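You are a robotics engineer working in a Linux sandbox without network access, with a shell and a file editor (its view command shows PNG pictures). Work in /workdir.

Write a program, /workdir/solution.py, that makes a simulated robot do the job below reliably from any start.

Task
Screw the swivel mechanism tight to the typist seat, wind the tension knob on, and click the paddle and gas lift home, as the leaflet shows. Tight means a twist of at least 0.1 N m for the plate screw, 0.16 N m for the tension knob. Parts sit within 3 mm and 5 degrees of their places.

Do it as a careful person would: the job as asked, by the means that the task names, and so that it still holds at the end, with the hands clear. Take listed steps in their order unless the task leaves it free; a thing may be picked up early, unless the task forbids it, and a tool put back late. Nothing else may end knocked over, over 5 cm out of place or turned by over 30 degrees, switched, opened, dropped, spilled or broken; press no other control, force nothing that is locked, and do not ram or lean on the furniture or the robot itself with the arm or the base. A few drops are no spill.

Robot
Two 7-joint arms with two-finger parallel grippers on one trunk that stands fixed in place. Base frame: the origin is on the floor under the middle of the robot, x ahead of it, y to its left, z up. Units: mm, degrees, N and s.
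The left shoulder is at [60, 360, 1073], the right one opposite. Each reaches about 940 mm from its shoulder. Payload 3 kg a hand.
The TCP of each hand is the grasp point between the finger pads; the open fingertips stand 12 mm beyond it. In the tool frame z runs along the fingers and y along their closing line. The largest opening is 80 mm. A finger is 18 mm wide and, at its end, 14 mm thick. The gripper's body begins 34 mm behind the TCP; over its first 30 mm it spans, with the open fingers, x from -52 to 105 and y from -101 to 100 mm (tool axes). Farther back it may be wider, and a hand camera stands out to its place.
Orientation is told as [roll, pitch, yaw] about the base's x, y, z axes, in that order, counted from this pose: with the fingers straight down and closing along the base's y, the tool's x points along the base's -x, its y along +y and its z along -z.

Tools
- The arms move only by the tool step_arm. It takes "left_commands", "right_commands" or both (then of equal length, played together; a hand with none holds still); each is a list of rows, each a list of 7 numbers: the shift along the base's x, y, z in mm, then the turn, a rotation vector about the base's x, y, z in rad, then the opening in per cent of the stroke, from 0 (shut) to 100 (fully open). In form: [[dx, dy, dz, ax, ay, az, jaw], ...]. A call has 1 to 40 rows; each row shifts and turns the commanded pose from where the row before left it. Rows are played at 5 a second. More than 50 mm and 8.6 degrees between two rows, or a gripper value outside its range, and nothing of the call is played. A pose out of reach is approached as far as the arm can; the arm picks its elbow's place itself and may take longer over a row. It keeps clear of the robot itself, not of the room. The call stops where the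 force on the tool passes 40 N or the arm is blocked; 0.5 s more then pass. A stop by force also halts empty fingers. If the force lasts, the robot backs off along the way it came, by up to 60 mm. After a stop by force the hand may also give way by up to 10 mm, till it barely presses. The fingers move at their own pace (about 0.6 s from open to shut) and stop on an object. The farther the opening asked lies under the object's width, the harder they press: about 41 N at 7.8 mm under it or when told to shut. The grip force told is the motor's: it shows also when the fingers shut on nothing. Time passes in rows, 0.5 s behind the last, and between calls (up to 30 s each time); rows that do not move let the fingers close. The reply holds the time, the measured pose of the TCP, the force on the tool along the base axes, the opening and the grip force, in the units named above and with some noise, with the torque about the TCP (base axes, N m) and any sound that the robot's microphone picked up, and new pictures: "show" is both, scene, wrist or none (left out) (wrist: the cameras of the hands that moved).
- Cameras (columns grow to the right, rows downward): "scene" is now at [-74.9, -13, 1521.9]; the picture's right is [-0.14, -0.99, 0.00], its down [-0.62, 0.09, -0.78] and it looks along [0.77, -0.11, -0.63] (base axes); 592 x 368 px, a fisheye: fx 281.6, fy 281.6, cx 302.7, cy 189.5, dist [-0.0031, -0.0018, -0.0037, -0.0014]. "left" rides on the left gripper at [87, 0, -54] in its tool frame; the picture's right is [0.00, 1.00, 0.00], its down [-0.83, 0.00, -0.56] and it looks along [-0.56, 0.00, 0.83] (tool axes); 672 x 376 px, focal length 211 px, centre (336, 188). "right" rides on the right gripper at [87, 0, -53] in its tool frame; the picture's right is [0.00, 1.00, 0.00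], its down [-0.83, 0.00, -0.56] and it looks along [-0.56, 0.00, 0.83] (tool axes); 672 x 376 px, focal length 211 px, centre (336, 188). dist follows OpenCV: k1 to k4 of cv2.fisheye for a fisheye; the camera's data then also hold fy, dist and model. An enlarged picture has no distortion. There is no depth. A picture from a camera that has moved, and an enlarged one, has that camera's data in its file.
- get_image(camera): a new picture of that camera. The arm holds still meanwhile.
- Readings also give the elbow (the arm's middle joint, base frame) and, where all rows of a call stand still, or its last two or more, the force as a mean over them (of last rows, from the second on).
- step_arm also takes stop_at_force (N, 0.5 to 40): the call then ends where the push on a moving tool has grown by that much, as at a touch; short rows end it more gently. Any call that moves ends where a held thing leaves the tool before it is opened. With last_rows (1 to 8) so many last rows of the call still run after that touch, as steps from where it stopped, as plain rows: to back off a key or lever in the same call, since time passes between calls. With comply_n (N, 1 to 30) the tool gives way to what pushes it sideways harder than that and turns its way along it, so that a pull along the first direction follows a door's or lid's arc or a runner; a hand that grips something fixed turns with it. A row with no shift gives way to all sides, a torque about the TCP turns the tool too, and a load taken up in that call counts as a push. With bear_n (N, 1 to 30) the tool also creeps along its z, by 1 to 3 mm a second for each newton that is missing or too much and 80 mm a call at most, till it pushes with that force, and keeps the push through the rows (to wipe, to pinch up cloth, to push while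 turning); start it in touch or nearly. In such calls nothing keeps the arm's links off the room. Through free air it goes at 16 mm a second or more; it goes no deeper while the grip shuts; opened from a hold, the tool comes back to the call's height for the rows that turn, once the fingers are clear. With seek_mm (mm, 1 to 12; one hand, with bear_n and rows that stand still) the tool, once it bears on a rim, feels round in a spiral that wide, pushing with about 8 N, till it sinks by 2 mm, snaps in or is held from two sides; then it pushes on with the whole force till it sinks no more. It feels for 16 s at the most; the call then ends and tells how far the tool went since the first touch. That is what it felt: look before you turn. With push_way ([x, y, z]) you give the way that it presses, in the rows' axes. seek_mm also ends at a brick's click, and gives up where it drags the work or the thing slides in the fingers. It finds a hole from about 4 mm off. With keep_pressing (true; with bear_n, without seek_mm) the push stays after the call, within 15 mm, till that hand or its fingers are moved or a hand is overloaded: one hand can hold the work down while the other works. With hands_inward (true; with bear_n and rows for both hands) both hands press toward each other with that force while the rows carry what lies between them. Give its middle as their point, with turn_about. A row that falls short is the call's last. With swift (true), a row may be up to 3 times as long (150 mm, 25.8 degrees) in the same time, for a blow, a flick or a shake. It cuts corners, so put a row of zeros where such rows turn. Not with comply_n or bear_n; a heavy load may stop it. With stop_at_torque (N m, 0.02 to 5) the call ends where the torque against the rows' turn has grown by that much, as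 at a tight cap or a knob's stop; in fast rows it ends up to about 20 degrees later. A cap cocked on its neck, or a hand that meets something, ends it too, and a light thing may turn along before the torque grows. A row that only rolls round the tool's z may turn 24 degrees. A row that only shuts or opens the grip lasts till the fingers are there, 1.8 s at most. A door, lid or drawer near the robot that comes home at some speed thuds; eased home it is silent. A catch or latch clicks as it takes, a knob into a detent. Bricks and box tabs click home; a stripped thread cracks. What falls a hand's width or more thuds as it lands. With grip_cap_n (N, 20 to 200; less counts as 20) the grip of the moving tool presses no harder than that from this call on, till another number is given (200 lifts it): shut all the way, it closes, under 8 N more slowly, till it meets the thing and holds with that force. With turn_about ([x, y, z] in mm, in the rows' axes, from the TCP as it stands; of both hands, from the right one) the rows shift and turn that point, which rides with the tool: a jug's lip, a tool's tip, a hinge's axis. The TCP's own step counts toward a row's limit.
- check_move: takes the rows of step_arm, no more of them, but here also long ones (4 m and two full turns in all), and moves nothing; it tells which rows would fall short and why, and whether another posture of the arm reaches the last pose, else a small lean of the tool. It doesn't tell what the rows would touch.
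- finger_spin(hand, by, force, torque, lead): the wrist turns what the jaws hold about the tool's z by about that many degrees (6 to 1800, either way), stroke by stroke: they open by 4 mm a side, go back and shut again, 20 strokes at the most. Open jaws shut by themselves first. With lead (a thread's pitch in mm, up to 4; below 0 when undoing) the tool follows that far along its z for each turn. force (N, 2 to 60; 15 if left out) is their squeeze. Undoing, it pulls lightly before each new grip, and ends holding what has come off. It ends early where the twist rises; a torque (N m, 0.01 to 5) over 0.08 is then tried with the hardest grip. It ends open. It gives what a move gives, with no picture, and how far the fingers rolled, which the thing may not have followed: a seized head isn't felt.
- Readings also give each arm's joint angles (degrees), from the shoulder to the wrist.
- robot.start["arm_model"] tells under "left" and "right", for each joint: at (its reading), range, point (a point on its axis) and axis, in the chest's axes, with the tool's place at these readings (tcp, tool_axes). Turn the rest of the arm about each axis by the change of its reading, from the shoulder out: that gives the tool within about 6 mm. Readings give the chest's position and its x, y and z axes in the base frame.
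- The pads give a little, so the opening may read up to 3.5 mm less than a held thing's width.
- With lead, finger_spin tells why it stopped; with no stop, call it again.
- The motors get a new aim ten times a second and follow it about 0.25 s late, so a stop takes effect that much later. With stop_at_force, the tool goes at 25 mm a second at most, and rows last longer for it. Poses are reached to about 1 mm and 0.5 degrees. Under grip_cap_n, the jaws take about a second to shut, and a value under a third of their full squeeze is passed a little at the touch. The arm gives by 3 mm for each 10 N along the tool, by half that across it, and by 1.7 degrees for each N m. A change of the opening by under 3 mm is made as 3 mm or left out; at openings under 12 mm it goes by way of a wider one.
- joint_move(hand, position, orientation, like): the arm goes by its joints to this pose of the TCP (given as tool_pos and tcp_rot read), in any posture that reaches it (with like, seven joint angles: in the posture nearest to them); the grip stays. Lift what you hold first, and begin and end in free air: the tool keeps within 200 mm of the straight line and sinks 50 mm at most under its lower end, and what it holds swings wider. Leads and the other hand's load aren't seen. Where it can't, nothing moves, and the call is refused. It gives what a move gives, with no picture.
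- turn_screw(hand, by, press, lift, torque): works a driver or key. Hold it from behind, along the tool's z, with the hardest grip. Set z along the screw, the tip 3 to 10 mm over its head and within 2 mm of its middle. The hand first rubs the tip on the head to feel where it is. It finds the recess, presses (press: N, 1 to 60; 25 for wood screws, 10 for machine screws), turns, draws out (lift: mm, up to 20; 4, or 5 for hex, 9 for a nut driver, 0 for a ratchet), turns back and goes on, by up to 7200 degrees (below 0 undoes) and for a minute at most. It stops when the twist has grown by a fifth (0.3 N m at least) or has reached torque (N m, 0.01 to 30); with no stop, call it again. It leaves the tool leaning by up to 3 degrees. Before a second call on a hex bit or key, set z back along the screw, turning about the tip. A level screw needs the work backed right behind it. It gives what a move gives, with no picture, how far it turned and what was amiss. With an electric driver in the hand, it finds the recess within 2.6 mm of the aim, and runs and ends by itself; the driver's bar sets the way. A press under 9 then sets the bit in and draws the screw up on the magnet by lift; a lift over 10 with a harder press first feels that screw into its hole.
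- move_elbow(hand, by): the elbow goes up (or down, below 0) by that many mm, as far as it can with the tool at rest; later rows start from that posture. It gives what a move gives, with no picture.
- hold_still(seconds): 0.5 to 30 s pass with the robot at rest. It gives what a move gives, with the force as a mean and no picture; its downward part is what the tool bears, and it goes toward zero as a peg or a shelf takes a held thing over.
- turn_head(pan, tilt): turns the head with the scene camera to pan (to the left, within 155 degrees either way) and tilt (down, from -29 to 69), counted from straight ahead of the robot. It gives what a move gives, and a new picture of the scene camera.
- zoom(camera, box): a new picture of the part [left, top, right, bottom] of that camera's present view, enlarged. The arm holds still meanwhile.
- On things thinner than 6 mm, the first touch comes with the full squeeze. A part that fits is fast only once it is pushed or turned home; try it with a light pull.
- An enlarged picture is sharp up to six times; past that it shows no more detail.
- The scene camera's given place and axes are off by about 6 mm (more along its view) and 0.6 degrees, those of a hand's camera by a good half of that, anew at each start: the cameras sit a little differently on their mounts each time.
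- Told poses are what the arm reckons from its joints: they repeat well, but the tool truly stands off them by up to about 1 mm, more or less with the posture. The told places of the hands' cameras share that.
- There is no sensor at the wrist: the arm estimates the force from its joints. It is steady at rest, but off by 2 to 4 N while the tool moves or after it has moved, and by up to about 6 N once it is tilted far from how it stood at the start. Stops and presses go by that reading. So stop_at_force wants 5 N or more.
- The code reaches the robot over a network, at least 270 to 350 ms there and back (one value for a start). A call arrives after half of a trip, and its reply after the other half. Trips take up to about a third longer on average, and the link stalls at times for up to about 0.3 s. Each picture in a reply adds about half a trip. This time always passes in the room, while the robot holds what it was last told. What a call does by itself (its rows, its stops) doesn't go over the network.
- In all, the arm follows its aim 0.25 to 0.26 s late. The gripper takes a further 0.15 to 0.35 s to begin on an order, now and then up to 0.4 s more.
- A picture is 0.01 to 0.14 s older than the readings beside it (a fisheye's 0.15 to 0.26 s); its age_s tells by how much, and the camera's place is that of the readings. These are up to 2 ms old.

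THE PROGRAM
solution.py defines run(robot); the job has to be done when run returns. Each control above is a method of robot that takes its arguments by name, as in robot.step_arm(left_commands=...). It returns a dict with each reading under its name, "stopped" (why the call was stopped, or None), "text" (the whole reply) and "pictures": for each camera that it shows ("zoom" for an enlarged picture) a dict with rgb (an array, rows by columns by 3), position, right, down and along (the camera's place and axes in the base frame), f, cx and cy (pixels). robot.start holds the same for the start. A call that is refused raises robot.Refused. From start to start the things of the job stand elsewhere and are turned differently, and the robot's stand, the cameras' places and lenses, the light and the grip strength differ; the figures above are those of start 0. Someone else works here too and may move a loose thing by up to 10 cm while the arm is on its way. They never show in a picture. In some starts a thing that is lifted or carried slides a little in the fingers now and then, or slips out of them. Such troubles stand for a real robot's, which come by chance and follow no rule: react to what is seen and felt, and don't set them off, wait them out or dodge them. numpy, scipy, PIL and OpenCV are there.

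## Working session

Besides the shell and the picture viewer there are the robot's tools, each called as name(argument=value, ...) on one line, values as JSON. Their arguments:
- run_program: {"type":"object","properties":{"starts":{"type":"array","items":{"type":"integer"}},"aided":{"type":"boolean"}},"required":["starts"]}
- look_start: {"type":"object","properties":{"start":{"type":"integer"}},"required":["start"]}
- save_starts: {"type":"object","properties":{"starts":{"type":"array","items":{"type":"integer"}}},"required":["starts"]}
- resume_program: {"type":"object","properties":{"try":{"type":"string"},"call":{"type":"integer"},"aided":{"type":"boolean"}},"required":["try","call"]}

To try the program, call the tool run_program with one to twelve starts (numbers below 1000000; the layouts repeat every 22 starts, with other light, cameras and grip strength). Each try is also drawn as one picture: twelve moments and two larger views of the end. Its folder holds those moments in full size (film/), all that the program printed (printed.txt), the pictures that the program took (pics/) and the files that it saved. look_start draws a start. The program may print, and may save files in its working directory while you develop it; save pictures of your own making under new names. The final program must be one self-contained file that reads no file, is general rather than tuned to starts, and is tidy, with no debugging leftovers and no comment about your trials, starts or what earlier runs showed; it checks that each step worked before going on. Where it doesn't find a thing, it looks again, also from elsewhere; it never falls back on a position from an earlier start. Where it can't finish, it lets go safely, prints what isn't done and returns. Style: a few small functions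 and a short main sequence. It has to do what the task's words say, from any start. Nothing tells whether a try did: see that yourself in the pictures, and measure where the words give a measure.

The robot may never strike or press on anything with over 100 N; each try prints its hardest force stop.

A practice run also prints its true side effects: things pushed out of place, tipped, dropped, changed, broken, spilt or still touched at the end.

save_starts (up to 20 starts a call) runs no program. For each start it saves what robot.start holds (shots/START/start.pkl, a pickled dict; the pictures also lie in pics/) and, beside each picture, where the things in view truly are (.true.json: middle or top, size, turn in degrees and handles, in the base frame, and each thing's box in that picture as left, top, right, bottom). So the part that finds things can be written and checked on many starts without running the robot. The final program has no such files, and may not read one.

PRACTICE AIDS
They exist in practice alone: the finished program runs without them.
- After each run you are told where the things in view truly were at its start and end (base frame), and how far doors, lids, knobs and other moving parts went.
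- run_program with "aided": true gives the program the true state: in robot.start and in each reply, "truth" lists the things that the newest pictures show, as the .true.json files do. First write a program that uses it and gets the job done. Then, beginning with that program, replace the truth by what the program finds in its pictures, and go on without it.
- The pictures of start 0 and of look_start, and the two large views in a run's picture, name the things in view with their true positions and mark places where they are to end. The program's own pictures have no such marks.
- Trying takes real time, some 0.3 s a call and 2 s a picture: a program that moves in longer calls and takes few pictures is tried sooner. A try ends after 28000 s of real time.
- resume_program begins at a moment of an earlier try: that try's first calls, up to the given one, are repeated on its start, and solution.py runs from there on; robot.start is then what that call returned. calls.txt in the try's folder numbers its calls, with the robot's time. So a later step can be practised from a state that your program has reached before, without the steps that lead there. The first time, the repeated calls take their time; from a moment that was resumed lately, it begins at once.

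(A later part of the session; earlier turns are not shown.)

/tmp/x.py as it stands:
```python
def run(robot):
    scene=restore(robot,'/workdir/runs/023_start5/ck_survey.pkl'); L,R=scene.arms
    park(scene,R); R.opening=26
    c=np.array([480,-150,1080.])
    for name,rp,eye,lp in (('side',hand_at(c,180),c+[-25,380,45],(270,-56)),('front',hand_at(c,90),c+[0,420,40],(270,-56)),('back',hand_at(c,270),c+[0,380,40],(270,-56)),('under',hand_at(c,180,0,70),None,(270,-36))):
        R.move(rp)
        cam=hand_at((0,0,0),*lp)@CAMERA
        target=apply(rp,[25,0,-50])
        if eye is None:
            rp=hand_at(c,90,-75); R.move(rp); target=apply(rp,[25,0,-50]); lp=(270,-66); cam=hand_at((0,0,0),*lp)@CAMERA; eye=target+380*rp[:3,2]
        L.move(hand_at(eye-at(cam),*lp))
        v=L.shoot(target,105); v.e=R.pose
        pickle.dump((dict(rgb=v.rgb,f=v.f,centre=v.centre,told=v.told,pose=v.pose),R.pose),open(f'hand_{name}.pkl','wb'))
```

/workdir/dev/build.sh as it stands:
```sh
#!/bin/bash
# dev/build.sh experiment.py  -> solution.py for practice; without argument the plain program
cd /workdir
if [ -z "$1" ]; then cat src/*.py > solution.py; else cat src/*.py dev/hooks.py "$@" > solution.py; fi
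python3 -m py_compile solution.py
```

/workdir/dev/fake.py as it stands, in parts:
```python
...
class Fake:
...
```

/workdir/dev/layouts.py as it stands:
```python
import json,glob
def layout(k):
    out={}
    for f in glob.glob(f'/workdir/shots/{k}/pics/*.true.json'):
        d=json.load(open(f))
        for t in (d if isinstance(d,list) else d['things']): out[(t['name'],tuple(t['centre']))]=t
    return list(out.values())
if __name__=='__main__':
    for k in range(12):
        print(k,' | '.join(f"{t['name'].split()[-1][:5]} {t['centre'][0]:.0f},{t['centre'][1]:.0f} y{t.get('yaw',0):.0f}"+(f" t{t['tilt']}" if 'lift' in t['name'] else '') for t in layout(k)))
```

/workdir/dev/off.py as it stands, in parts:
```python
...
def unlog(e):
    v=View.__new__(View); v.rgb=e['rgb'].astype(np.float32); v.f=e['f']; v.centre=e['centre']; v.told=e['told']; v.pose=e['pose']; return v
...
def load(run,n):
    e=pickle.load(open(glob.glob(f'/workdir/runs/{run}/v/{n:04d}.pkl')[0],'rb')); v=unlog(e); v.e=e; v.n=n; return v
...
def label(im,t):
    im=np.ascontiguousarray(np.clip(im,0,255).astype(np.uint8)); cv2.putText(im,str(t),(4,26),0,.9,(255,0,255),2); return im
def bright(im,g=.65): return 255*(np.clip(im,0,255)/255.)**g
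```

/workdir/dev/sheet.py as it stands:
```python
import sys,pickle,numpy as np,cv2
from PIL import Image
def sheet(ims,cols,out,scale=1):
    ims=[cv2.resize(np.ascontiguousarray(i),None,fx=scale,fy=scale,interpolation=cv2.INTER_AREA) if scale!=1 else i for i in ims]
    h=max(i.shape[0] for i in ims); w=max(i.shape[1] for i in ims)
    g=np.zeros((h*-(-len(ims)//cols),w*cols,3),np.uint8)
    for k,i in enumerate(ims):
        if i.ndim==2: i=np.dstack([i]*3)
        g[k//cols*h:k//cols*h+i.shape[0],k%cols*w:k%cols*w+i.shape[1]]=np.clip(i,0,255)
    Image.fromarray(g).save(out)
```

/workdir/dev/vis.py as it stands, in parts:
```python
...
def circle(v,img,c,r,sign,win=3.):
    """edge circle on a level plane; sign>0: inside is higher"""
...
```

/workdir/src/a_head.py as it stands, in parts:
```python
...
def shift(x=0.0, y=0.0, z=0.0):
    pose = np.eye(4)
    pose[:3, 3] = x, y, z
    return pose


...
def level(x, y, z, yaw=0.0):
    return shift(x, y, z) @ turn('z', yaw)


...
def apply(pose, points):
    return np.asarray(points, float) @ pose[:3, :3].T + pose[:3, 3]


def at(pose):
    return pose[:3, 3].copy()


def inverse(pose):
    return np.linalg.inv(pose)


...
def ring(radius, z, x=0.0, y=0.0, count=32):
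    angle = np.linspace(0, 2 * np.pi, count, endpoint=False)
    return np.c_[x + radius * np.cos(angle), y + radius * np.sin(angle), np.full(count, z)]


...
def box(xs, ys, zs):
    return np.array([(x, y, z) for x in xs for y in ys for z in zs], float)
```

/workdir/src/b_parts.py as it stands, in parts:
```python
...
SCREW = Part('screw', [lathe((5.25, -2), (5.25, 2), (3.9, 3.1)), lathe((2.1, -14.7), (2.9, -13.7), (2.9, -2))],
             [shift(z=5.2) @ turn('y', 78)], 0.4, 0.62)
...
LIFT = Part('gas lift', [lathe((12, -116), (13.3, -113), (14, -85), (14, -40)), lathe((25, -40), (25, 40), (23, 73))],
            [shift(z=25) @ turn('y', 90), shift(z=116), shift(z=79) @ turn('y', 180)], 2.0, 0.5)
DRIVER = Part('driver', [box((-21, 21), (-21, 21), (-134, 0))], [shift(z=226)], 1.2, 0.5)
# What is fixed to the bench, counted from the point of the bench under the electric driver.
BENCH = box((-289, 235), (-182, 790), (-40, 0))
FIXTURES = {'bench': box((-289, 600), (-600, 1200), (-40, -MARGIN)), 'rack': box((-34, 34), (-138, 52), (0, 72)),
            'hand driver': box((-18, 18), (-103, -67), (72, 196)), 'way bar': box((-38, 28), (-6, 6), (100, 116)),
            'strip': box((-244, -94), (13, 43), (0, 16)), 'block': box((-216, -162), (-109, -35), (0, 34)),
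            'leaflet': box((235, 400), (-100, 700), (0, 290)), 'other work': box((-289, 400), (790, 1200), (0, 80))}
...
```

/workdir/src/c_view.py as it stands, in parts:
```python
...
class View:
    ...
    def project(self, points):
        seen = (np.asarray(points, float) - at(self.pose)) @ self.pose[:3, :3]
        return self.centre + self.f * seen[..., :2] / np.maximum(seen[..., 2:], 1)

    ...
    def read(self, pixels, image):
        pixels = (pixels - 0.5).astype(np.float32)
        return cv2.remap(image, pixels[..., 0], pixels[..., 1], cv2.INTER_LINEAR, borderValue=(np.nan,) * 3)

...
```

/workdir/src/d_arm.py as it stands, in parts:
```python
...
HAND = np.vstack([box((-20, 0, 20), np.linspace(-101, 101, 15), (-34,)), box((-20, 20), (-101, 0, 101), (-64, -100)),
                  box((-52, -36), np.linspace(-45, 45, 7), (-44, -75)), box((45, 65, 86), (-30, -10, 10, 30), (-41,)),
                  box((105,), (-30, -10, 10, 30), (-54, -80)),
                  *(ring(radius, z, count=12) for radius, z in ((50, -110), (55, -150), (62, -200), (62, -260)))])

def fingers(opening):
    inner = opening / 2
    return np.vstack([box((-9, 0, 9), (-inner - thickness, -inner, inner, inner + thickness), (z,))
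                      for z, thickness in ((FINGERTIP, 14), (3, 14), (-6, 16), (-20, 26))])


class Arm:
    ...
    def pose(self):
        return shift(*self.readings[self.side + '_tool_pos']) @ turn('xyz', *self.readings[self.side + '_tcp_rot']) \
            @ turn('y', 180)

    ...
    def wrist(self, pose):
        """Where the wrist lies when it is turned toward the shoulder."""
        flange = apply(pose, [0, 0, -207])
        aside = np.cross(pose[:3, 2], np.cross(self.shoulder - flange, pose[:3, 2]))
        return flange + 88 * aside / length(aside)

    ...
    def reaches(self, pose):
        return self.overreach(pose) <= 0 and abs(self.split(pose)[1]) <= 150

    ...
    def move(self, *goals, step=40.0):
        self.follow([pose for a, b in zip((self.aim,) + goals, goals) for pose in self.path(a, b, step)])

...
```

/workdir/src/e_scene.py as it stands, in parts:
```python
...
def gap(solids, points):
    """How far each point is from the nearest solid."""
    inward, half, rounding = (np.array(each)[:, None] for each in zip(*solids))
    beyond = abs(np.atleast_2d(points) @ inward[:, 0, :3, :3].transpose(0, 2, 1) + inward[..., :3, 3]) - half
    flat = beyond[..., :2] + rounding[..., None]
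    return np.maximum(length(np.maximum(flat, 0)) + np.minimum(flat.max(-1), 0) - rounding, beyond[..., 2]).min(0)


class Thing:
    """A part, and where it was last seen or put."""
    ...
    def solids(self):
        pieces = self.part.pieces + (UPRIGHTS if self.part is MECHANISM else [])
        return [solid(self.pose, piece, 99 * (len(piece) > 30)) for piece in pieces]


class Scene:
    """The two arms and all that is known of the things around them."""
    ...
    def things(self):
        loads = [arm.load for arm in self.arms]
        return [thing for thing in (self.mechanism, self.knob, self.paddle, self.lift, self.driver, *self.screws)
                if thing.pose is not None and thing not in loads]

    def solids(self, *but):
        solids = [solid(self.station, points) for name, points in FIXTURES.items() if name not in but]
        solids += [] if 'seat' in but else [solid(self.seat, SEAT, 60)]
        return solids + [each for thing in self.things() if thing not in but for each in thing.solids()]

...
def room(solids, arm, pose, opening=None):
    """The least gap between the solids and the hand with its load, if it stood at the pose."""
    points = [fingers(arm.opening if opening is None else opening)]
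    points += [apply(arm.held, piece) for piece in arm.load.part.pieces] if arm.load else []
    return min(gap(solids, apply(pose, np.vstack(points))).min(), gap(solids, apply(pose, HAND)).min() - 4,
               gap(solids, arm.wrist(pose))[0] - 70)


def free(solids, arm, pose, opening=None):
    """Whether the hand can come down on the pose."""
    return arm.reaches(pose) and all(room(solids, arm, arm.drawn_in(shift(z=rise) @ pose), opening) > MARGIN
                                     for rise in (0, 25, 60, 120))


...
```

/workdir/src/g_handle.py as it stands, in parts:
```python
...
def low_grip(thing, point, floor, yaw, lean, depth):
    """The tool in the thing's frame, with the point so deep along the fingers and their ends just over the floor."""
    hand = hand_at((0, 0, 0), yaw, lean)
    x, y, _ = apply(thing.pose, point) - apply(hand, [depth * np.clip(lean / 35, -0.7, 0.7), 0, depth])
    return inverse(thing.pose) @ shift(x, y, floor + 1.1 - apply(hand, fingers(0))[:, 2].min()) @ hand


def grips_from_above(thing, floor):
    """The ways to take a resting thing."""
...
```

resume_program(try="023_start5", call=113)

```text
start 5: the program ran to its end; ended at 342 s after 14 calls; force stops 0; side effects: none; picture: runs/024_start5/film.png
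truly, at the start (base frame, mm): typist seat middle [731.0, 9.0, 767.0], turned -90.0 degrees; swivel mechanism middle [675.0, 309.0, 770.0], turned 88.0 degrees; plate screw middle [533.0, -99.0, 744.0], turned -14.0 degrees; plate screw middle [550.0, -60.0, 744.0], turned 91.0 degrees; plate screw middle [648.0, -421.0, 744.0], turned -150.0 degrees; plate screw middle [726.0, -280.0, 744.0], turned 167.0 degrees; tension knob middle [801.0, 301.0, 754.0], turned -42.0 degrees; lever paddle middle [885.0, 331.0, 750.0], turned -180.0 degrees; short gas lift middle [547.0, -404.0, 765.0], turned 89.0 degrees; electric cross screwdriver middle [805.0, -263.0, 899.0], turned -90.0 degrees; way bar (green end pushed in: it drives in; red: o middle [800.0, -263.0, 848.0], slid to 5.0 (shut -5.0, open 5.0); cross screwdriver middle [805.0, -348.0, 841.0], turned -90.0 degrees; electric cross screwdriver shaft middle [806.0, -263.0, 795.0], turned to -0.0 degrees (shut 0.0, open 360.0)
truly, at the end (base frame, mm): typist seat middle [731.0, 9.0, 767.0], turned -90.0 degrees; swivel mechanism middle [675.0, 309.0, 770.0], turned 88.0 degrees; plate screw middle [533.0, -99.0, 744.0], turned -14.0 degrees; plate screw middle [550.0, -60.0, 744.0], turned 91.0 degrees; plate screw middle [648.0, -421.0, 744.0], turned -150.0 degrees; plate screw middle [726.0, -280.0, 744.0], turned 167.0 degrees; tension knob middle [801.0, 301.0, 754.0], turned -42.0 degrees; lever paddle middle [885.0, 331.0, 750.0], turned -180.0 degrees; short gas lift middle [547.0, -404.0, 765.0], turned 89.0 degrees; electric cross screwdriver middle [805.0, -263.0, 899.0], turned -90.0 degrees; way bar (green end pushed in: it drives in; red: o middle [800.0, -263.0, 848.0], slid to 5.0 (shut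 -5.0, open 5.0); cross screwdriver middle [805.0, -348.0, 841.0], turned -90.0 degrees; spindle bush middle [591.0, 555.0, 757.0], turned -90.0 degrees; electric cross screwdriver shaft middle [806.0, -263.0, 795.0], turned to -0.0 degrees (shut 0.0, open 360.0)
truly, parts that move: way bar (green end pushed in: it drives in; red: o slides from -5 (shut) to 5 (open) mm: 5 at the start, 5 to 5 on the way, 5 at the end; electric cross screwdriver shaft turns from 0 (shut) to 360 (open) degrees: -0 at the start, -0 to -0 on the way, -0 at the end
```

```bash
cd /workdir && cat > /tmp/v.py <<'E'
exec(open('dev/off.py').read())
ims=[]
for n,(u,w,fix) in dict(side=(0,2,0),front=(1,2,87),back=(1,2,-30),under=(0,1,-34)).items():
    e,P=pickle.load(open(f'runs/024_start5/hand_{n}.pkl','rb')); v=unlog(e)
    im=cv2.resize(bright(v.rgb,.8).astype(np.uint8),None,fx=1.3,fy=1.3,interpolation=cv2.INTER_CUBIC)
    for p in v.project(apply(P,np.vstack([HAND,fingers(26)]))): cv2.circle(im,(int(p[0]*1.3),int(p[1]*1.3)),1,(255,0,255),-1)
    ims.append(label(im,n))
sheet(ims,2,'my/a.png')
E
python3 /tmp/v.py
```

```text
(no output)
```

View /workdir/my/a.png

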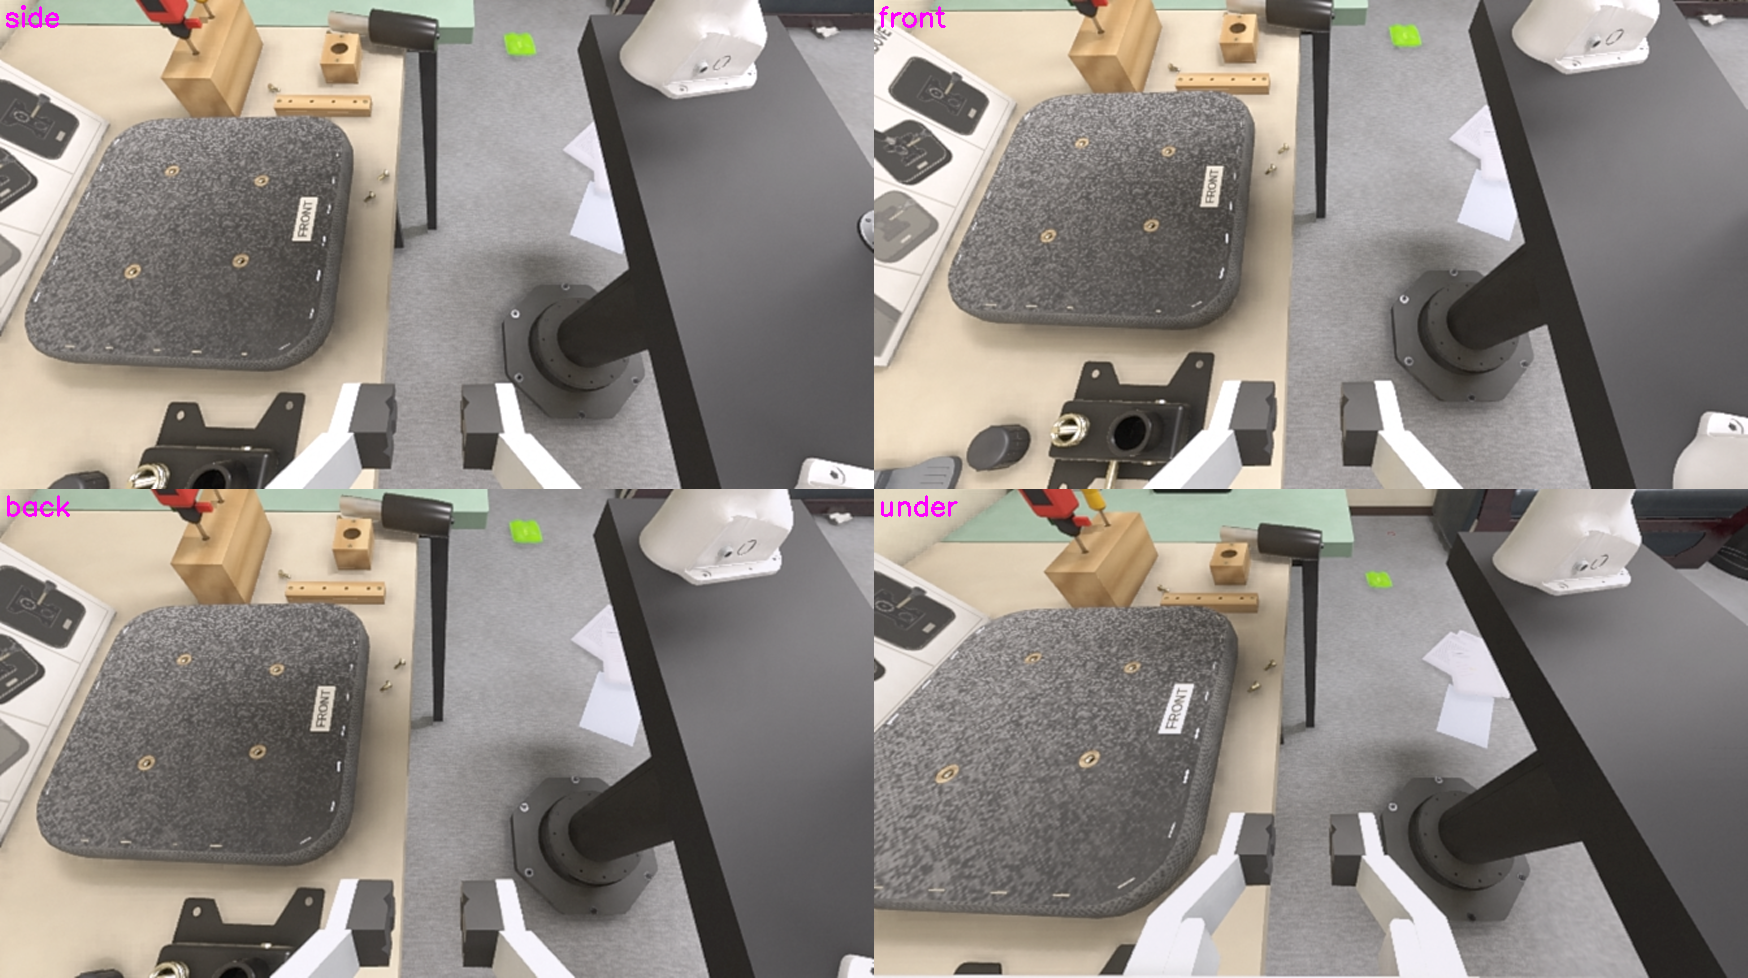

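```bash
cd /workdir && sed -i 's/(270,-56)/(90,56)/g; s/lp=(270,-66)/lp=(90,71)/' /tmp/x.py && dev/build.sh /tmp/x.py && sed -i 's/024_/025_/' /tmp/v.py
```

```text
(no output)
```

resume_program(try="023_start5", call=113)

```text
start 5: the program ran to its end; ended at 341 s after 14 calls; force stops 0; side effects: none; picture: runs/025_start5/film.png
truly, at the start (base frame, mm): typist seat middle [731.0, 9.0, 767.0], turned -90.0 degrees; swivel mechanism middle [675.0, 309.0, 770.0], turned 88.0 degrees; plate screw middle [533.0, -99.0, 744.0], turned -14.0 degrees; plate screw middle [550.0, -60.0, 744.0], turned 91.0 degrees; plate screw middle [648.0, -421.0, 744.0], turned -150.0 degrees; plate screw middle [726.0, -280.0, 744.0], turned 167.0 degrees; tension knob middle [801.0, 301.0, 754.0], turned -42.0 degrees; lever paddle middle [885.0, 331.0, 750.0], turned -180.0 degrees; short gas lift middle [547.0, -404.0, 765.0], turned 89.0 degrees; electric cross screwdriver middle [805.0, -263.0, 899.0], turned -90.0 degrees; way bar (green end pushed in: it drives in; red: o middle [800.0, -263.0, 848.0], slid to 5.0 (shut -5.0, open 5.0); cross screwdriver middle [805.0, -348.0, 841.0], turned -90.0 degrees; electric cross screwdriver shaft middle [806.0, -263.0, 795.0], turned to -0.0 degrees (shut 0.0, open 360.0)
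truly, at the end (base frame, mm): typist seat middle [731.0, 9.0, 767.0], turned -90.0 degrees; swivel mechanism middle [675.0, 309.0, 770.0], turned 88.0 degrees; plate screw middle [533.0, -99.0, 744.0], turned -14.0 degrees; tension knob middle [801.0, 301.0, 754.0], turned -42.0 degrees; lever paddle middle [885.0, 331.0, 750.0], turned -180.0 degrees; short gas lift middle [547.0, -404.0, 765.0], turned 89.0 degrees; electric cross screwdriver middle [805.0, -263.0, 899.0], turned -90.0 degrees
truly, parts that move: way bar (green end pushed in: it drives in; red: o slides from -5 (shut) to 5 (open) mm: 5 at the start, 5 to 5 on the way, 5 at the end; electric cross screwdriver shaft turns from 0 (shut) to 360 (open) degrees: -0 at the start, -0 to -0 on the way, -0 at the end
```

```bash
cd /workdir && python3 /tmp/v.py
```

```text
(no output)
```

View /workdir/my/a.png

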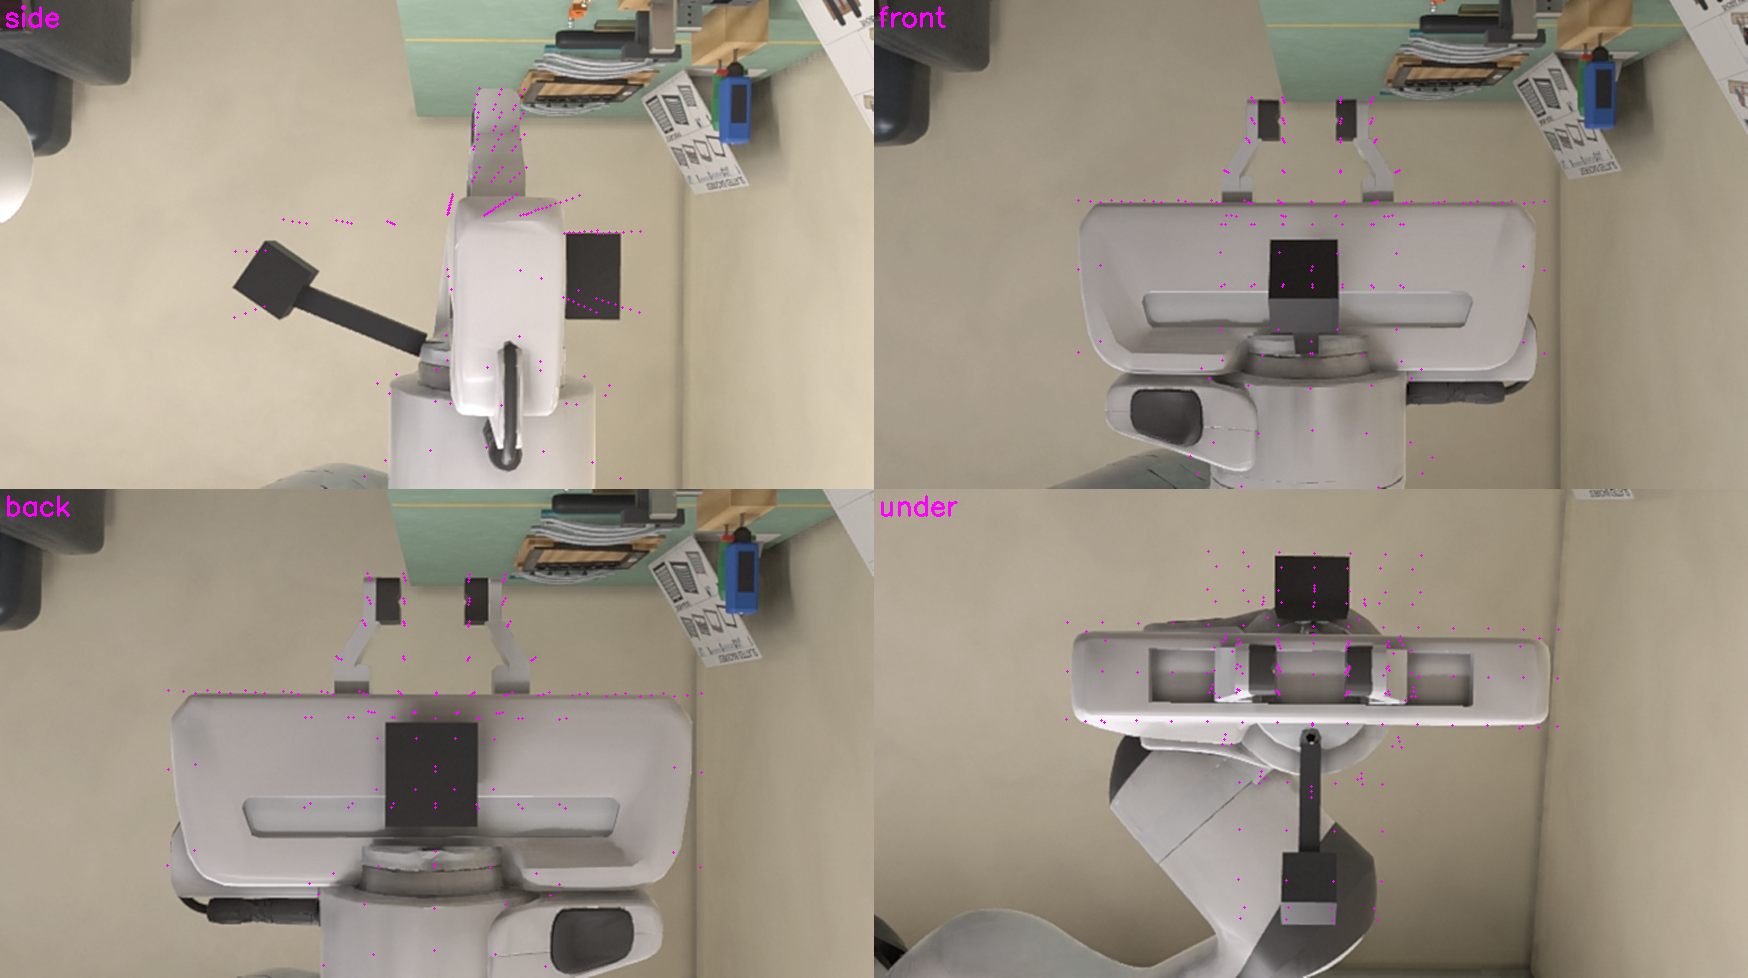

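```bash
cd /workdir && cat > /tmp/v.py <<'E'
exec(open('dev/off.py').read())
def m(n,axis,val,pts,ox=0,oy=0):
    e,P=pickle.load(open(f'runs/025_start5/hand_{n}.pkl','rb')); v=unlog(e); C=inverse(P)@v.pose
    out=[]
    for u in pts:
        r=C[:3,:3]@np.r_[((np.array(u)-[ox,oy])/1.3-v.centre)/v.f,1]; out.append((at(C)+r*(val-C[axis,3])/r[axis]).round().astype(int).tolist())
    print(n,at(C).round(),out)
m('side',1,12,[(268,241),(318,272),(290,319),(234,288),(300,300),(425,352)])
m('side',1,16,[(566,234),(620,234),(620,319)])
m('side',1,95,[(457,205),(564,205),(450,380),(560,410)])
m('side',1,0,[(390,390),(596,390),(475,88),(522,88)])
m('front',0,100,[(1270,241),(1338,241),(1338,298)],874)
m('front',0,10,[(1100,204),(1078,232),(1514,204),(1536,232),(1095,360)],874)
m('front',0,9,[(1247,100),(1279,100),(1337,100),(1369,100),(1222,200),(1392,200),(1223,178),(1248,140)],874)
m('front',0,60,[(1106,405),(1130,378),(1240,470)],874)
m('back',0,-47,[(386,723),(477,826)],0,489)
m('under',2,-130,[(1111,790),(1140,737),(1215,940),(1375,900)],874,489)
E
python3 /tmp/v.py
```

```text
side [ 24. 378. -50.] [[96, 12, -50], [75, 12, -62], [86, 12, -82], [110, 12, -69], [82, 12, -74], [30, 12, -95]]
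side [ 24. 378. -50.] [[-28, 16, -45], [-50, 16, -45], [-51, 16, -80]]
side [ 24. 378. -50.] [[19, 95, -37], [-16, 95, -37], [20, 95, -94], [-15, 95, -103]]
side [ 24. 378. -50.] [[45, 0, -113], [-44, 0, -112], [10, 0, 18], [-11, 0, 18]]
front [417.   5. -45.] [[100, -13, -50], [100, 10, -50], [100, 10, -70]]
front [417.   5. -45.] [[10, -94, -35], [10, -104, -48], [10, 90, -35], [10, 100, -47], [10, -96, -105]]
front [417.   5. -45.] [[9, -29, 11], [9, -15, 11], [9, 11, 11], [9, 25, 11], [9, -40, -33], [9, 36, -33], [9, -40, -24], [9, -28, -7]]
front [417.   5. -45.] [[60, -79, -115], [60, -70, -104], [60, -27, -140]]
back [-376.    0.  -45.] [[-47, 17, -46], [-47, -15, -82]]
under [ 26.  -0. 328.] [[55, -104, -130], [27, -89, -130], [132, -49, -130], [110, 34, -130]]
```

```bash
cd /workdir && python3 - <<'E'
p='/workdir/src/d_arm.py'; s=open(p).read()
a=s.index('HAND = '); b=s.index('def fingers')
s=s[:a]+'''HAND = np.vstack([box((-18, 0, 18), np.linspace(-94, 94, 15), (-34,)), box((-20, 20), (-102, 102), (-45, -75, -105)),
                  box((-20, 20), (-60, -30, 30, 60), (-65, -100)), box((-52, -36), (-17, 0, 17), (-45, -63, -82)),
                  [(x, y, z) for x, z in ((95, -48), (73, -61), (107, -68), (84, -81), (55, -80)) for y in (-13, 0, 13)],
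                  box((35, 62), (-80,), (-106, -145)), box((80,), (-50,), (-106, -145)),
                  *(ring(radius, z, count=12) for radius, z in ((45, -112), (46, -140), (55, -170), (62, -210), (62, -260)))])


'''+s[b:]
open(p,'w').write(s)
p='/workdir/src/e_scene.py'; s=open(p).read()
s=s.replace("""    points = [fingers(arm.opening if opening is None else opening)]
""","""    points = [HAND, fingers(arm.opening if opening is None else opening)]
""").replace("""    return min(gap(solids, apply(pose, np.vstack(points))).min(), gap(solids, apply(pose, HAND)).min() - 4,
               gap(solids, arm.wrist(pose))[0] - 70)""","""    return min(gap(solids, apply(pose, np.vstack(points))).min(), gap(solids, arm.wrist(pose))[0] - 70)""")
open(p,'w').write(s)
E
cat >> dev/fake.py <<'E'
from layouts import layout
def make(k,rng):
    S=pickle.load(open(f'/workdir/shots/{k}/start.pkl','rb')); scene=Scene(Fake(S)); T={}
    for t in layout(k): T.setdefault(t['name'],[]).append(t)
    g=lambda n:T[n][0]; c=lambda n:g(n)['centre'][:2]
    scene.seat=level(*c('typist seat'),795,g('typist seat')['yaw'])
    scene.station=shift(*c('electric cross screwdriver'),740); scene.driver.pose=scene.station@DRIVER.rests[0]
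    scene.mechanism.pose=level(*c('swivel mechanism'),740,g('swivel mechanism')['yaw'])@shift(-24)
    scene.knob.pose=shift(*c('tension knob'),740)
    scene.paddle.pose=level(*c('lever paddle'),740,g('lever paddle')['yaw']-90)@shift(0,-29)
    l=g('short gas lift'); scene.lift.pose=level(*l['centre'][:2],740,l['yaw']+(0 if k==0 else 81 if k==5 else rng.uniform(0,360)))@LIFT.rests[0 if l['tilt']>45 else 1]@shift(z=19*(l['tilt']>45))
    scene.screws=[Thing(SCREW,level(*t['centre'][:2],740,rng.uniform(0,360))@shift(5.7)@SCREW.rests[0]) for t in T['plate screw']]
    for a in scene.arms: a.move(a.home)
    return scene
E
cat > /tmp/v.py <<'E'
exec(open('/workdir/dev/fake.py').read())
rng=np.random.default_rng(0)
for k in range(12):
    out={}
    for rep in range(8):
        scene=make(k,rng); a=scene.right; S=scene.solids(scene.lift,*scene.screws)
        for i,s in enumerate(scene.screws):
            c=next((g.cost for g in sorted(grips_from_above(s,740),key=lambda g:g.cost) if free(S,a,s.pose@g.pose,g.opening)),-1)
            out.setdefault(i,[(at(s.pose)-at(scene.station))[:2].round().tolist()]).append(round(c))
    print(k,[v for v in out.values() if max(v[1:])>6 or min(v[1:])<0])
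E
time python3 /tmp/v.py
```

```text
0 [[[-131.0, -75.0], 35, 0, 0, 0, 0, 10, 10, 22], [[-265.0, 189.0], 0, 28, 0, 24, 6, 14, 2, 14]]
1 [[[-266.0, -3.0], 0, 22, 24, 27, 22, 22, 24, 0]]
2 [[[-80.0, -24.0], -1, -1, -1, -1, -1, -1, -1, -1]]
3 [[[-272.0, -13.0], 0, 0, 0, 0, 10, 0, 0, 0], [[-90.0, -124.0], 16, 3, 2, 2, 24, 4, 3, 2]]
4 [[[-81.0, -103.0], 4, 24, 2, 3, 2, 3, 12, 3], [[-252.0, -22.0], 0, 0, 0, 0, 0, 10, 22, 0], [[-85.0, -69.0], 4, 27, 37, 3, 4, 2, 14, 4], [[-61.0, 22.0], -1, -1, -1, -1, -1, -1, -1, -1]]
5 [[[-267.0, 167.0], 2, 6, 14, 28, 16, 27, 13, 22], [[-258.0, 198.0], -1, 24, 13, 37, 2, -1, -1, 47], [[-81.0, -22.0], 48, 26, 14, 14, 3, 26, 38, 39]]
6 [[[-235.0, 59.0], -1, -1, -1, -1, -1, 39, 45, -1], [[-256.0, 186.0], 2, 6, 0, 26, 0, 28, 6, 4]]
7 [[[-266.0, 12.0], 0, 35, 35, 35, 10, 0, 35, 35], [[-132.0, -117.0], 0, 4, 0, 0, 12, 12, 0, 0], [[-253.0, 212.0], 28, 3, 13, 2, 0, 14, 27, 12]]
8 [[[-245.0, -14.0], 13, 0, 3, 3, 4, 0, 0, 2], [[-63.0, -5.0], -1, -1, -1, -1, -1, -1, -1, -1], [[-271.0, 129.0], 24, 14, 0, 24, 0, 14, 0, 3], [[-77.0, -76.0], 27, 4, 39, 4, 4, 39, 14, 3]]
9 [[[-235.0, -135.0], 4, 0, 0, 0, 10, 12, 0, 0], [[-159.0, 77.0], 0, 0, 35, 35, 0, 22, 14, 24], [[-245.0, -9.0], 10, 0, 22, 0, 22, 0, 22, 0]]
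10 [[[-130.0, -38.0], 0, 22, 0, 0, 0, 0, 22, 22], [[-235.0, 88.0], 0, 0, 22, 0, 10, 0, 16, 0], [[-260.0, 8.0], 0, 0, 10, 22, 22, 0, 0, 0]]
11 [[[-284.0, 106.0], 13, 0, 22, 0, 4, 0, 2, 0], [[-240.0, -142.0], 0, 3, 12, 0, 0, 3, 0, 0], [[-127.0, -30.0], 0, 10, 0, 22, 22, 0, 0, 10]]
real	0m15.920s
user	0m14.212s
sys	0m0.177s
```

```bash
cd /workdir && cat > /tmp/v.py <<'E'
exec(open('dev/off.py').read())
S=pickle.load(open('runs/023_start5/ck_survey.pkl','rb'))['scene']; st=S['station']
ims=[]
for n in (49,55,67,79,71,53):
    v=load('023_start5',n); im=bright(v.rgb,.9).astype(np.uint8).copy()
    B=[apply(st,b) for k,b in FIXTURES.items() if k in('rack','strip','block','way bar','hand driver')]+[apply(st@DRIVER.rests[0],DRIVER.pieces[0]),apply(st,BENCH)]
    for b in B:
        for i,j in product(range(8),range(8)):
            if i<j and bin(i^j).count('1')==1:
                for p in v.project(np.linspace(b[i],b[j],60)): 
                    if abs(p).max()<2000: cv2.circle(im,(int(p[0]),int(p[1])),0,(0,0,255),-1)
    c=np.vstack([ring(60,0,sx*115,sy*102,64)[(np.sign(ring(60,0,count=64)[:,0])*sx>=0)&(np.sign(ring(60,0,count=64)[:,1])*sy>=0)] for sx in(1,-1) for sy in (1,-1)]+[np.linspace([s*175,-102,0],[s*175,102,0],40) for s in(1,-1)]+[np.linspace([-115,s*162,0],[115,s*162,0],40) for s in(1,-1)])
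    for z in (0,-28):
        for p in v.project(apply(S['seat'],c+[0,0,z])): 
            if abs(p).max()<2000: cv2.circle(im,(int(p[0]),int(p[1])),0,(255,0,255) if z else (0,255,0),-1)
    ims.append(label(im,n))
sheet(ims,2,'my/a.png')
E
python3 /tmp/v.py
```

```text
(no output)
```

View /workdir/my/a.png

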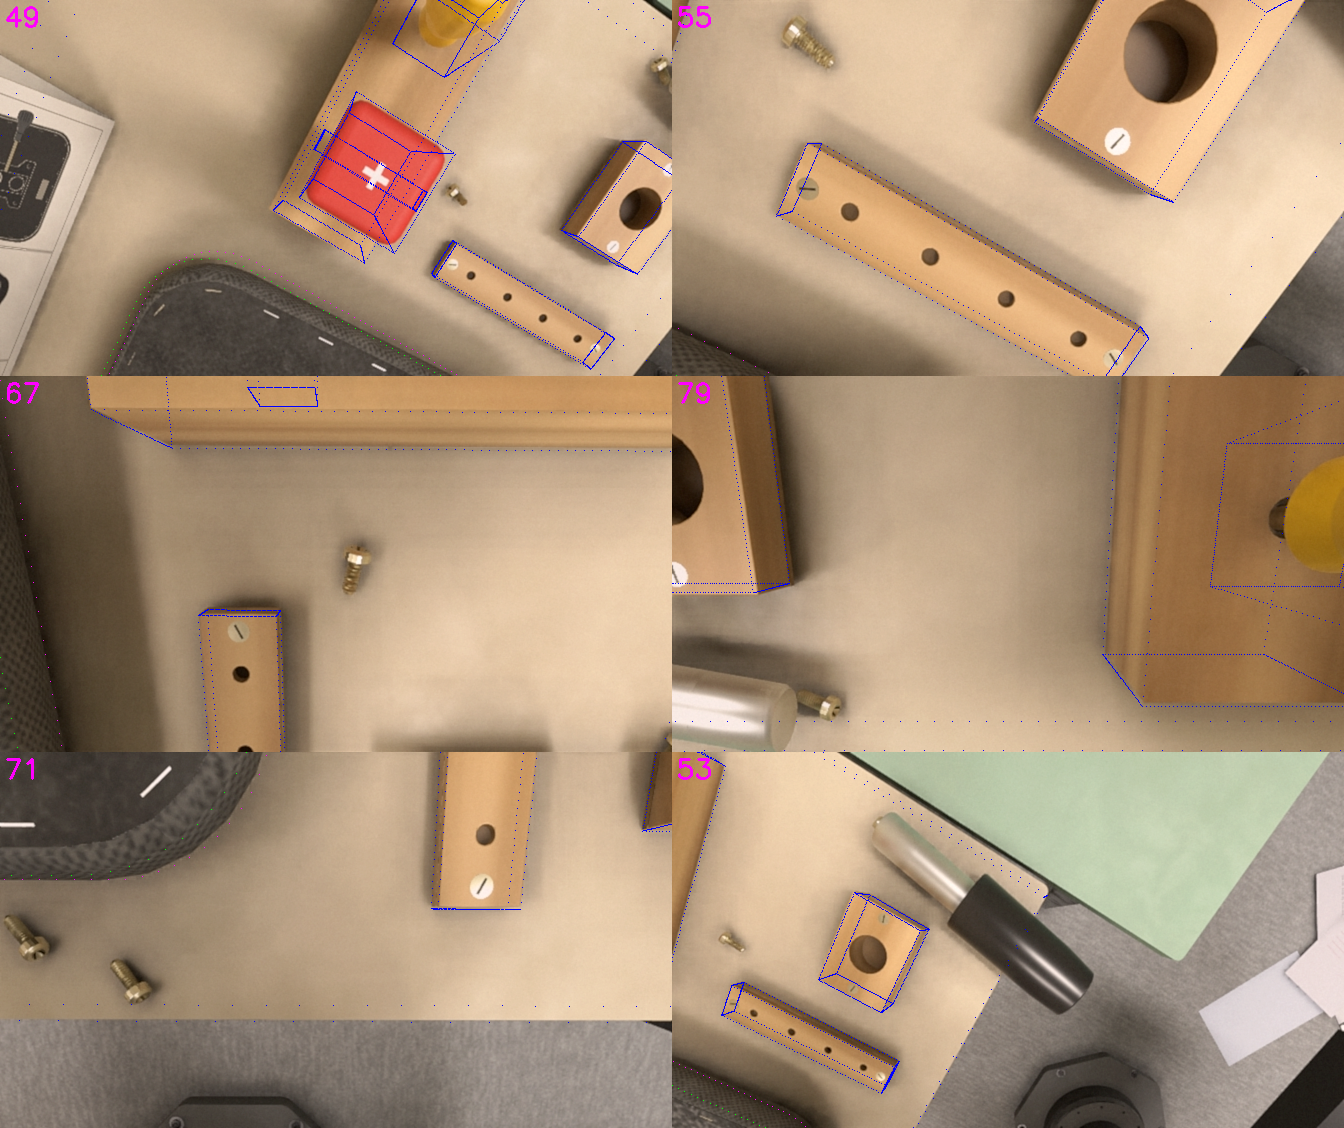

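```bash
cd /workdir && sed -i 's/BENCH = box((-289, 235), (-182, 790)/BENCH = box((-289, 235), (-194, 790)/' src/b_parts.py && cat > /tmp/v.py <<'E'
exec(open('/workdir/dev/fake.py').read())
rng=np.random.default_rng(0)
for k,i in ((2,2),(4,3),(8,1),(5,1),(6,2)):
  for rep in range(3):
    scene=make(k,rng); a=scene.right; S=scene.solids(scene.lift,*scene.screws); s=scene.screws[i]
    R=[]
    for yaw,lean in product(range(0,360,10),range(-50,51,5)):
        p=s.pose@low_grip(s,[0,0,-4],a.bench,yaw,lean,8.5)
        if not a.reaches(p): continue
        r0=room(S,a,p,28)
        if r0<0: continue
        R.append((round(min(r0,*(room(S,a,p@shift(z=-r),28) for r in (20,45)),*(room(S,a,shift(z=r)@p@shift(z=-45),28) for r in (30,60,120))),1),round(min(r0,*(room(S,a,shift(z=r)@p,28) for r in (25,60,120))),1),yaw,lean))
    print(k,(at(s.pose)-at(scene.station))[:2].round(),'axial',sum(r[0]>4 for r in R),'vert',sum(r[1]>4 for r in R),[(float(r[0]),*r[2:]) for r in sorted(R)[::-1][:7]])
E
time python3 /tmp/v.py
```

```text
2 [-74. -29.] axial 0 vert 0 [(0.4, 20, -40), (0.0, 200, 15)]
2 [-81. -36.] axial 0 vert 0 [(2.0, 200, 15)]
2 [-74. -30.] axial 0 vert 0 [(0.4, 20, -40), (0.2, 200, 15)]
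4 [-62.  20.] axial 0 vert 0 [(3.0, 20, -35), (1.5, 20, -40), (-1.8, 200, 35)]
4 [-62.  28.] axial 0 vert 0 [(1.3, 20, -40), (0.4, 200, 35), (0.4, 20, -35)]
4 [-60.  24.] axial 0 vert 0 [(1.7, 20, -35), (1.5, 20, -40), (-0.5, 200, 35)]
8 [-65.  -4.] axial 0 vert 0 [(2.9, 190, 20), (1.3, 180, 20), (1.0, 180, 25), (0.4, 180, 30), (0.4, 170, 20), (0.4, 160, 20), (0.3, 320, -40)]
8 [-68.   0.] axial 0 vert 0 [(3.6, 190, 20), (1.4, 190, 25), (1.1, 190, 30), (1.0, 320, -40), (0.4, 170, 20), (0.4, 180, 20), (0.4, 160, 20)]
8 [-66.   5.] axial 0 vert 0 [(3.1, 190, 25), (3.0, 190, 20), (2.8, 190, 30), (0.6, 190, 35), (0.4, 160, 20), (0.4, 190, 15), (0.4, 180, 20)]
5 [-258.  208.] axial 20 vert 20 [(5.1, 180, 50), (5.1, 180, 45), (5.1, 180, 40), (5.1, 180, 35), (5.1, 180, 20), (5.1, 180, 15), (5.1, 180, 10)]
5 [-259.  199.] axial 20 vert 20 [(5.1, 180, 50), (5.1, 180, 45), (5.1, 180, 40), (5.1, 180, 35), (5.1, 180, 30), (5.1, 180, 20), (5.1, 180, 15)]
5 [-255.  209.] axial 14 vert 14 [(5.1, 180, 50), (5.1, 180, 45), (5.1, 180, 15), (5.1, 180, 10), (5.1, 0, -10), (5.1, 0, -15), (5.1, 0, -45)]
6 [-238.   57.] axial 4 vert 4 [(5.1, 270, 35), (5.1, 270, 30), (5.1, 270, 25), (5.1, 270, 20), (3.6, 260, 0), (3.5, 260, 5), (3.4, 260, 20)]
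6 [-235.   65.] axial 11 vert 12 [(5.1, 270, 35), (5.1, 270, 30), (5.1, 270, 25), (5.1, 260, 25), (5.1, 260, 20), (5.1, 260, 15), (5.1, 260, 10)]
6 [-235.   60.] axial 10 vert 10 [(5.1, 270, 35), (5.1, 270, 30), (5.1, 270, 25), (5.1, 270, 20), (4.4, 260, 15), (4.3, 260, 20), (4.3, 260, 10)]
real	0m12.819s
user	0m11.238s
sys	0m0.120s
```

```bash
cd /workdir && cat >> dev/fake.py <<'E'
def why2(scene,arm,pose,opening,but=()):
    names=[n for n in FIXTURES]+['seat']+[t.part.name for t in scene.things() if t not in but for _ in t.solids()]
    P=np.vstack([HAND,fingers(opening)]); out=[]
    for s,n in zip(scene.solids(*but),names):
        g=gap([s],apply(pose,P)); out.append((round(float(g.min()),1),n,P[g.argmin()].round().astype(int).tolist()))
    return [o for o in sorted(out) if o[0]<5]
E
cat > /tmp/v.py <<'E'
exec(open('/workdir/dev/fake.py').read())
rng=np.random.default_rng(0)
for k,i in ((2,2),(4,3)):
    scene=make(k,rng); a=scene.right; s=scene.screws[i]; print((at(s.pose)-at(scene.station))[:2])
    for yaw,lean in ((180,10),(180,20),(195,15),(195,25),(165,20),(180,35),(0,-30),(0,-45),(20,-35)):
        p=s.pose@low_grip(s,[0,0,-4],a.bench,yaw,lean,8.5)
        print(yaw,lean,why2(scene,a,p,28,[scene.lift,*scene.screws]))
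E
time python3 /tmp/v.py
```

```text
[-74.33 -29.41]
180 10 [(-5.7, 'seat', [18, 94, -34]), (-0.1, 'rack', [-52, -17, -45])]
180 20 [(-8.2, 'seat', [18, 94, -34]), (-5.5, 'block', [95, -13, -48])]
195 15 [(-2.7, 'seat', [0, 94, -34]), (1.3, 'rack', [-52, -17, -45]), (3.3, 'block', [95, -13, -48])]
195 25 [(-14.4, 'block', [95, 0, -48]), (-2.4, 'seat', [20, 102, -45])]
165 20 [(-9.3, 'seat', [18, 94, -34])]
180 35 [(-9.1, 'seat', [20, 102, -45]), (-7.8, 'block', [73, -13, -61])]
0 -30 [(-8.2, 'seat', [-18, -94, -34]), (-2.3, 'driver', [107, -13, -68])]
0 -45 [(-16.2, 'seat', [-20, -102, -45]), (0.7, 'block', [-52, 17, -63])]
20 -35 [(-2.6, 'way bar', [95, -13, -48]), (3.7, 'seat', [18, -94, -34]), (4.3, 'block', [-52, -17, -63])]
[-71.49  22.46]
180 10 [(-5.7, 'seat', [18, 94, -34]), (-3.7, 'rack', [-52, -17, -45]), (0.5, 'way bar', [-52, -17, -82])]
180 20 [(-9.3, 'seat', [18, 94, -34]), (4.0, 'rack', [-52, -17, -45])]
195 15 [(-2.7, 'seat', [0, 94, -34]), (-1.4, 'rack', [-20, -102, -45])]
195 25 [(-3.4, 'seat', [0, 94, -34]), (4.0, 'strip', [95, 13, -48])]
165 20 [(-9.3, 'seat', [18, 94, -34]), (4.0, 'rack', [-52, 0, -45])]
180 35 [(-9.8, 'seat', [18, 94, -34]), (-5.2, 'strip', [107, 0, -68])]
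0 -30 [(-10.5, 'driver', [95, 13, -48]), (-9.8, 'seat', [-18, -94, -34]), (4.5, 'way bar', [95, 13, -48])]
0 -45 [(-17.0, 'seat', [-20, -102, -45]), (-4.6, 'strip', [-52, 0, -45]), (4.5, 'way bar', [95, 13, -48])]
20 -35 [(2.1, 'seat', [-20, -102, -45])]
real	0m0.695s
user	0m0.685s
sys	0m0.101s
```

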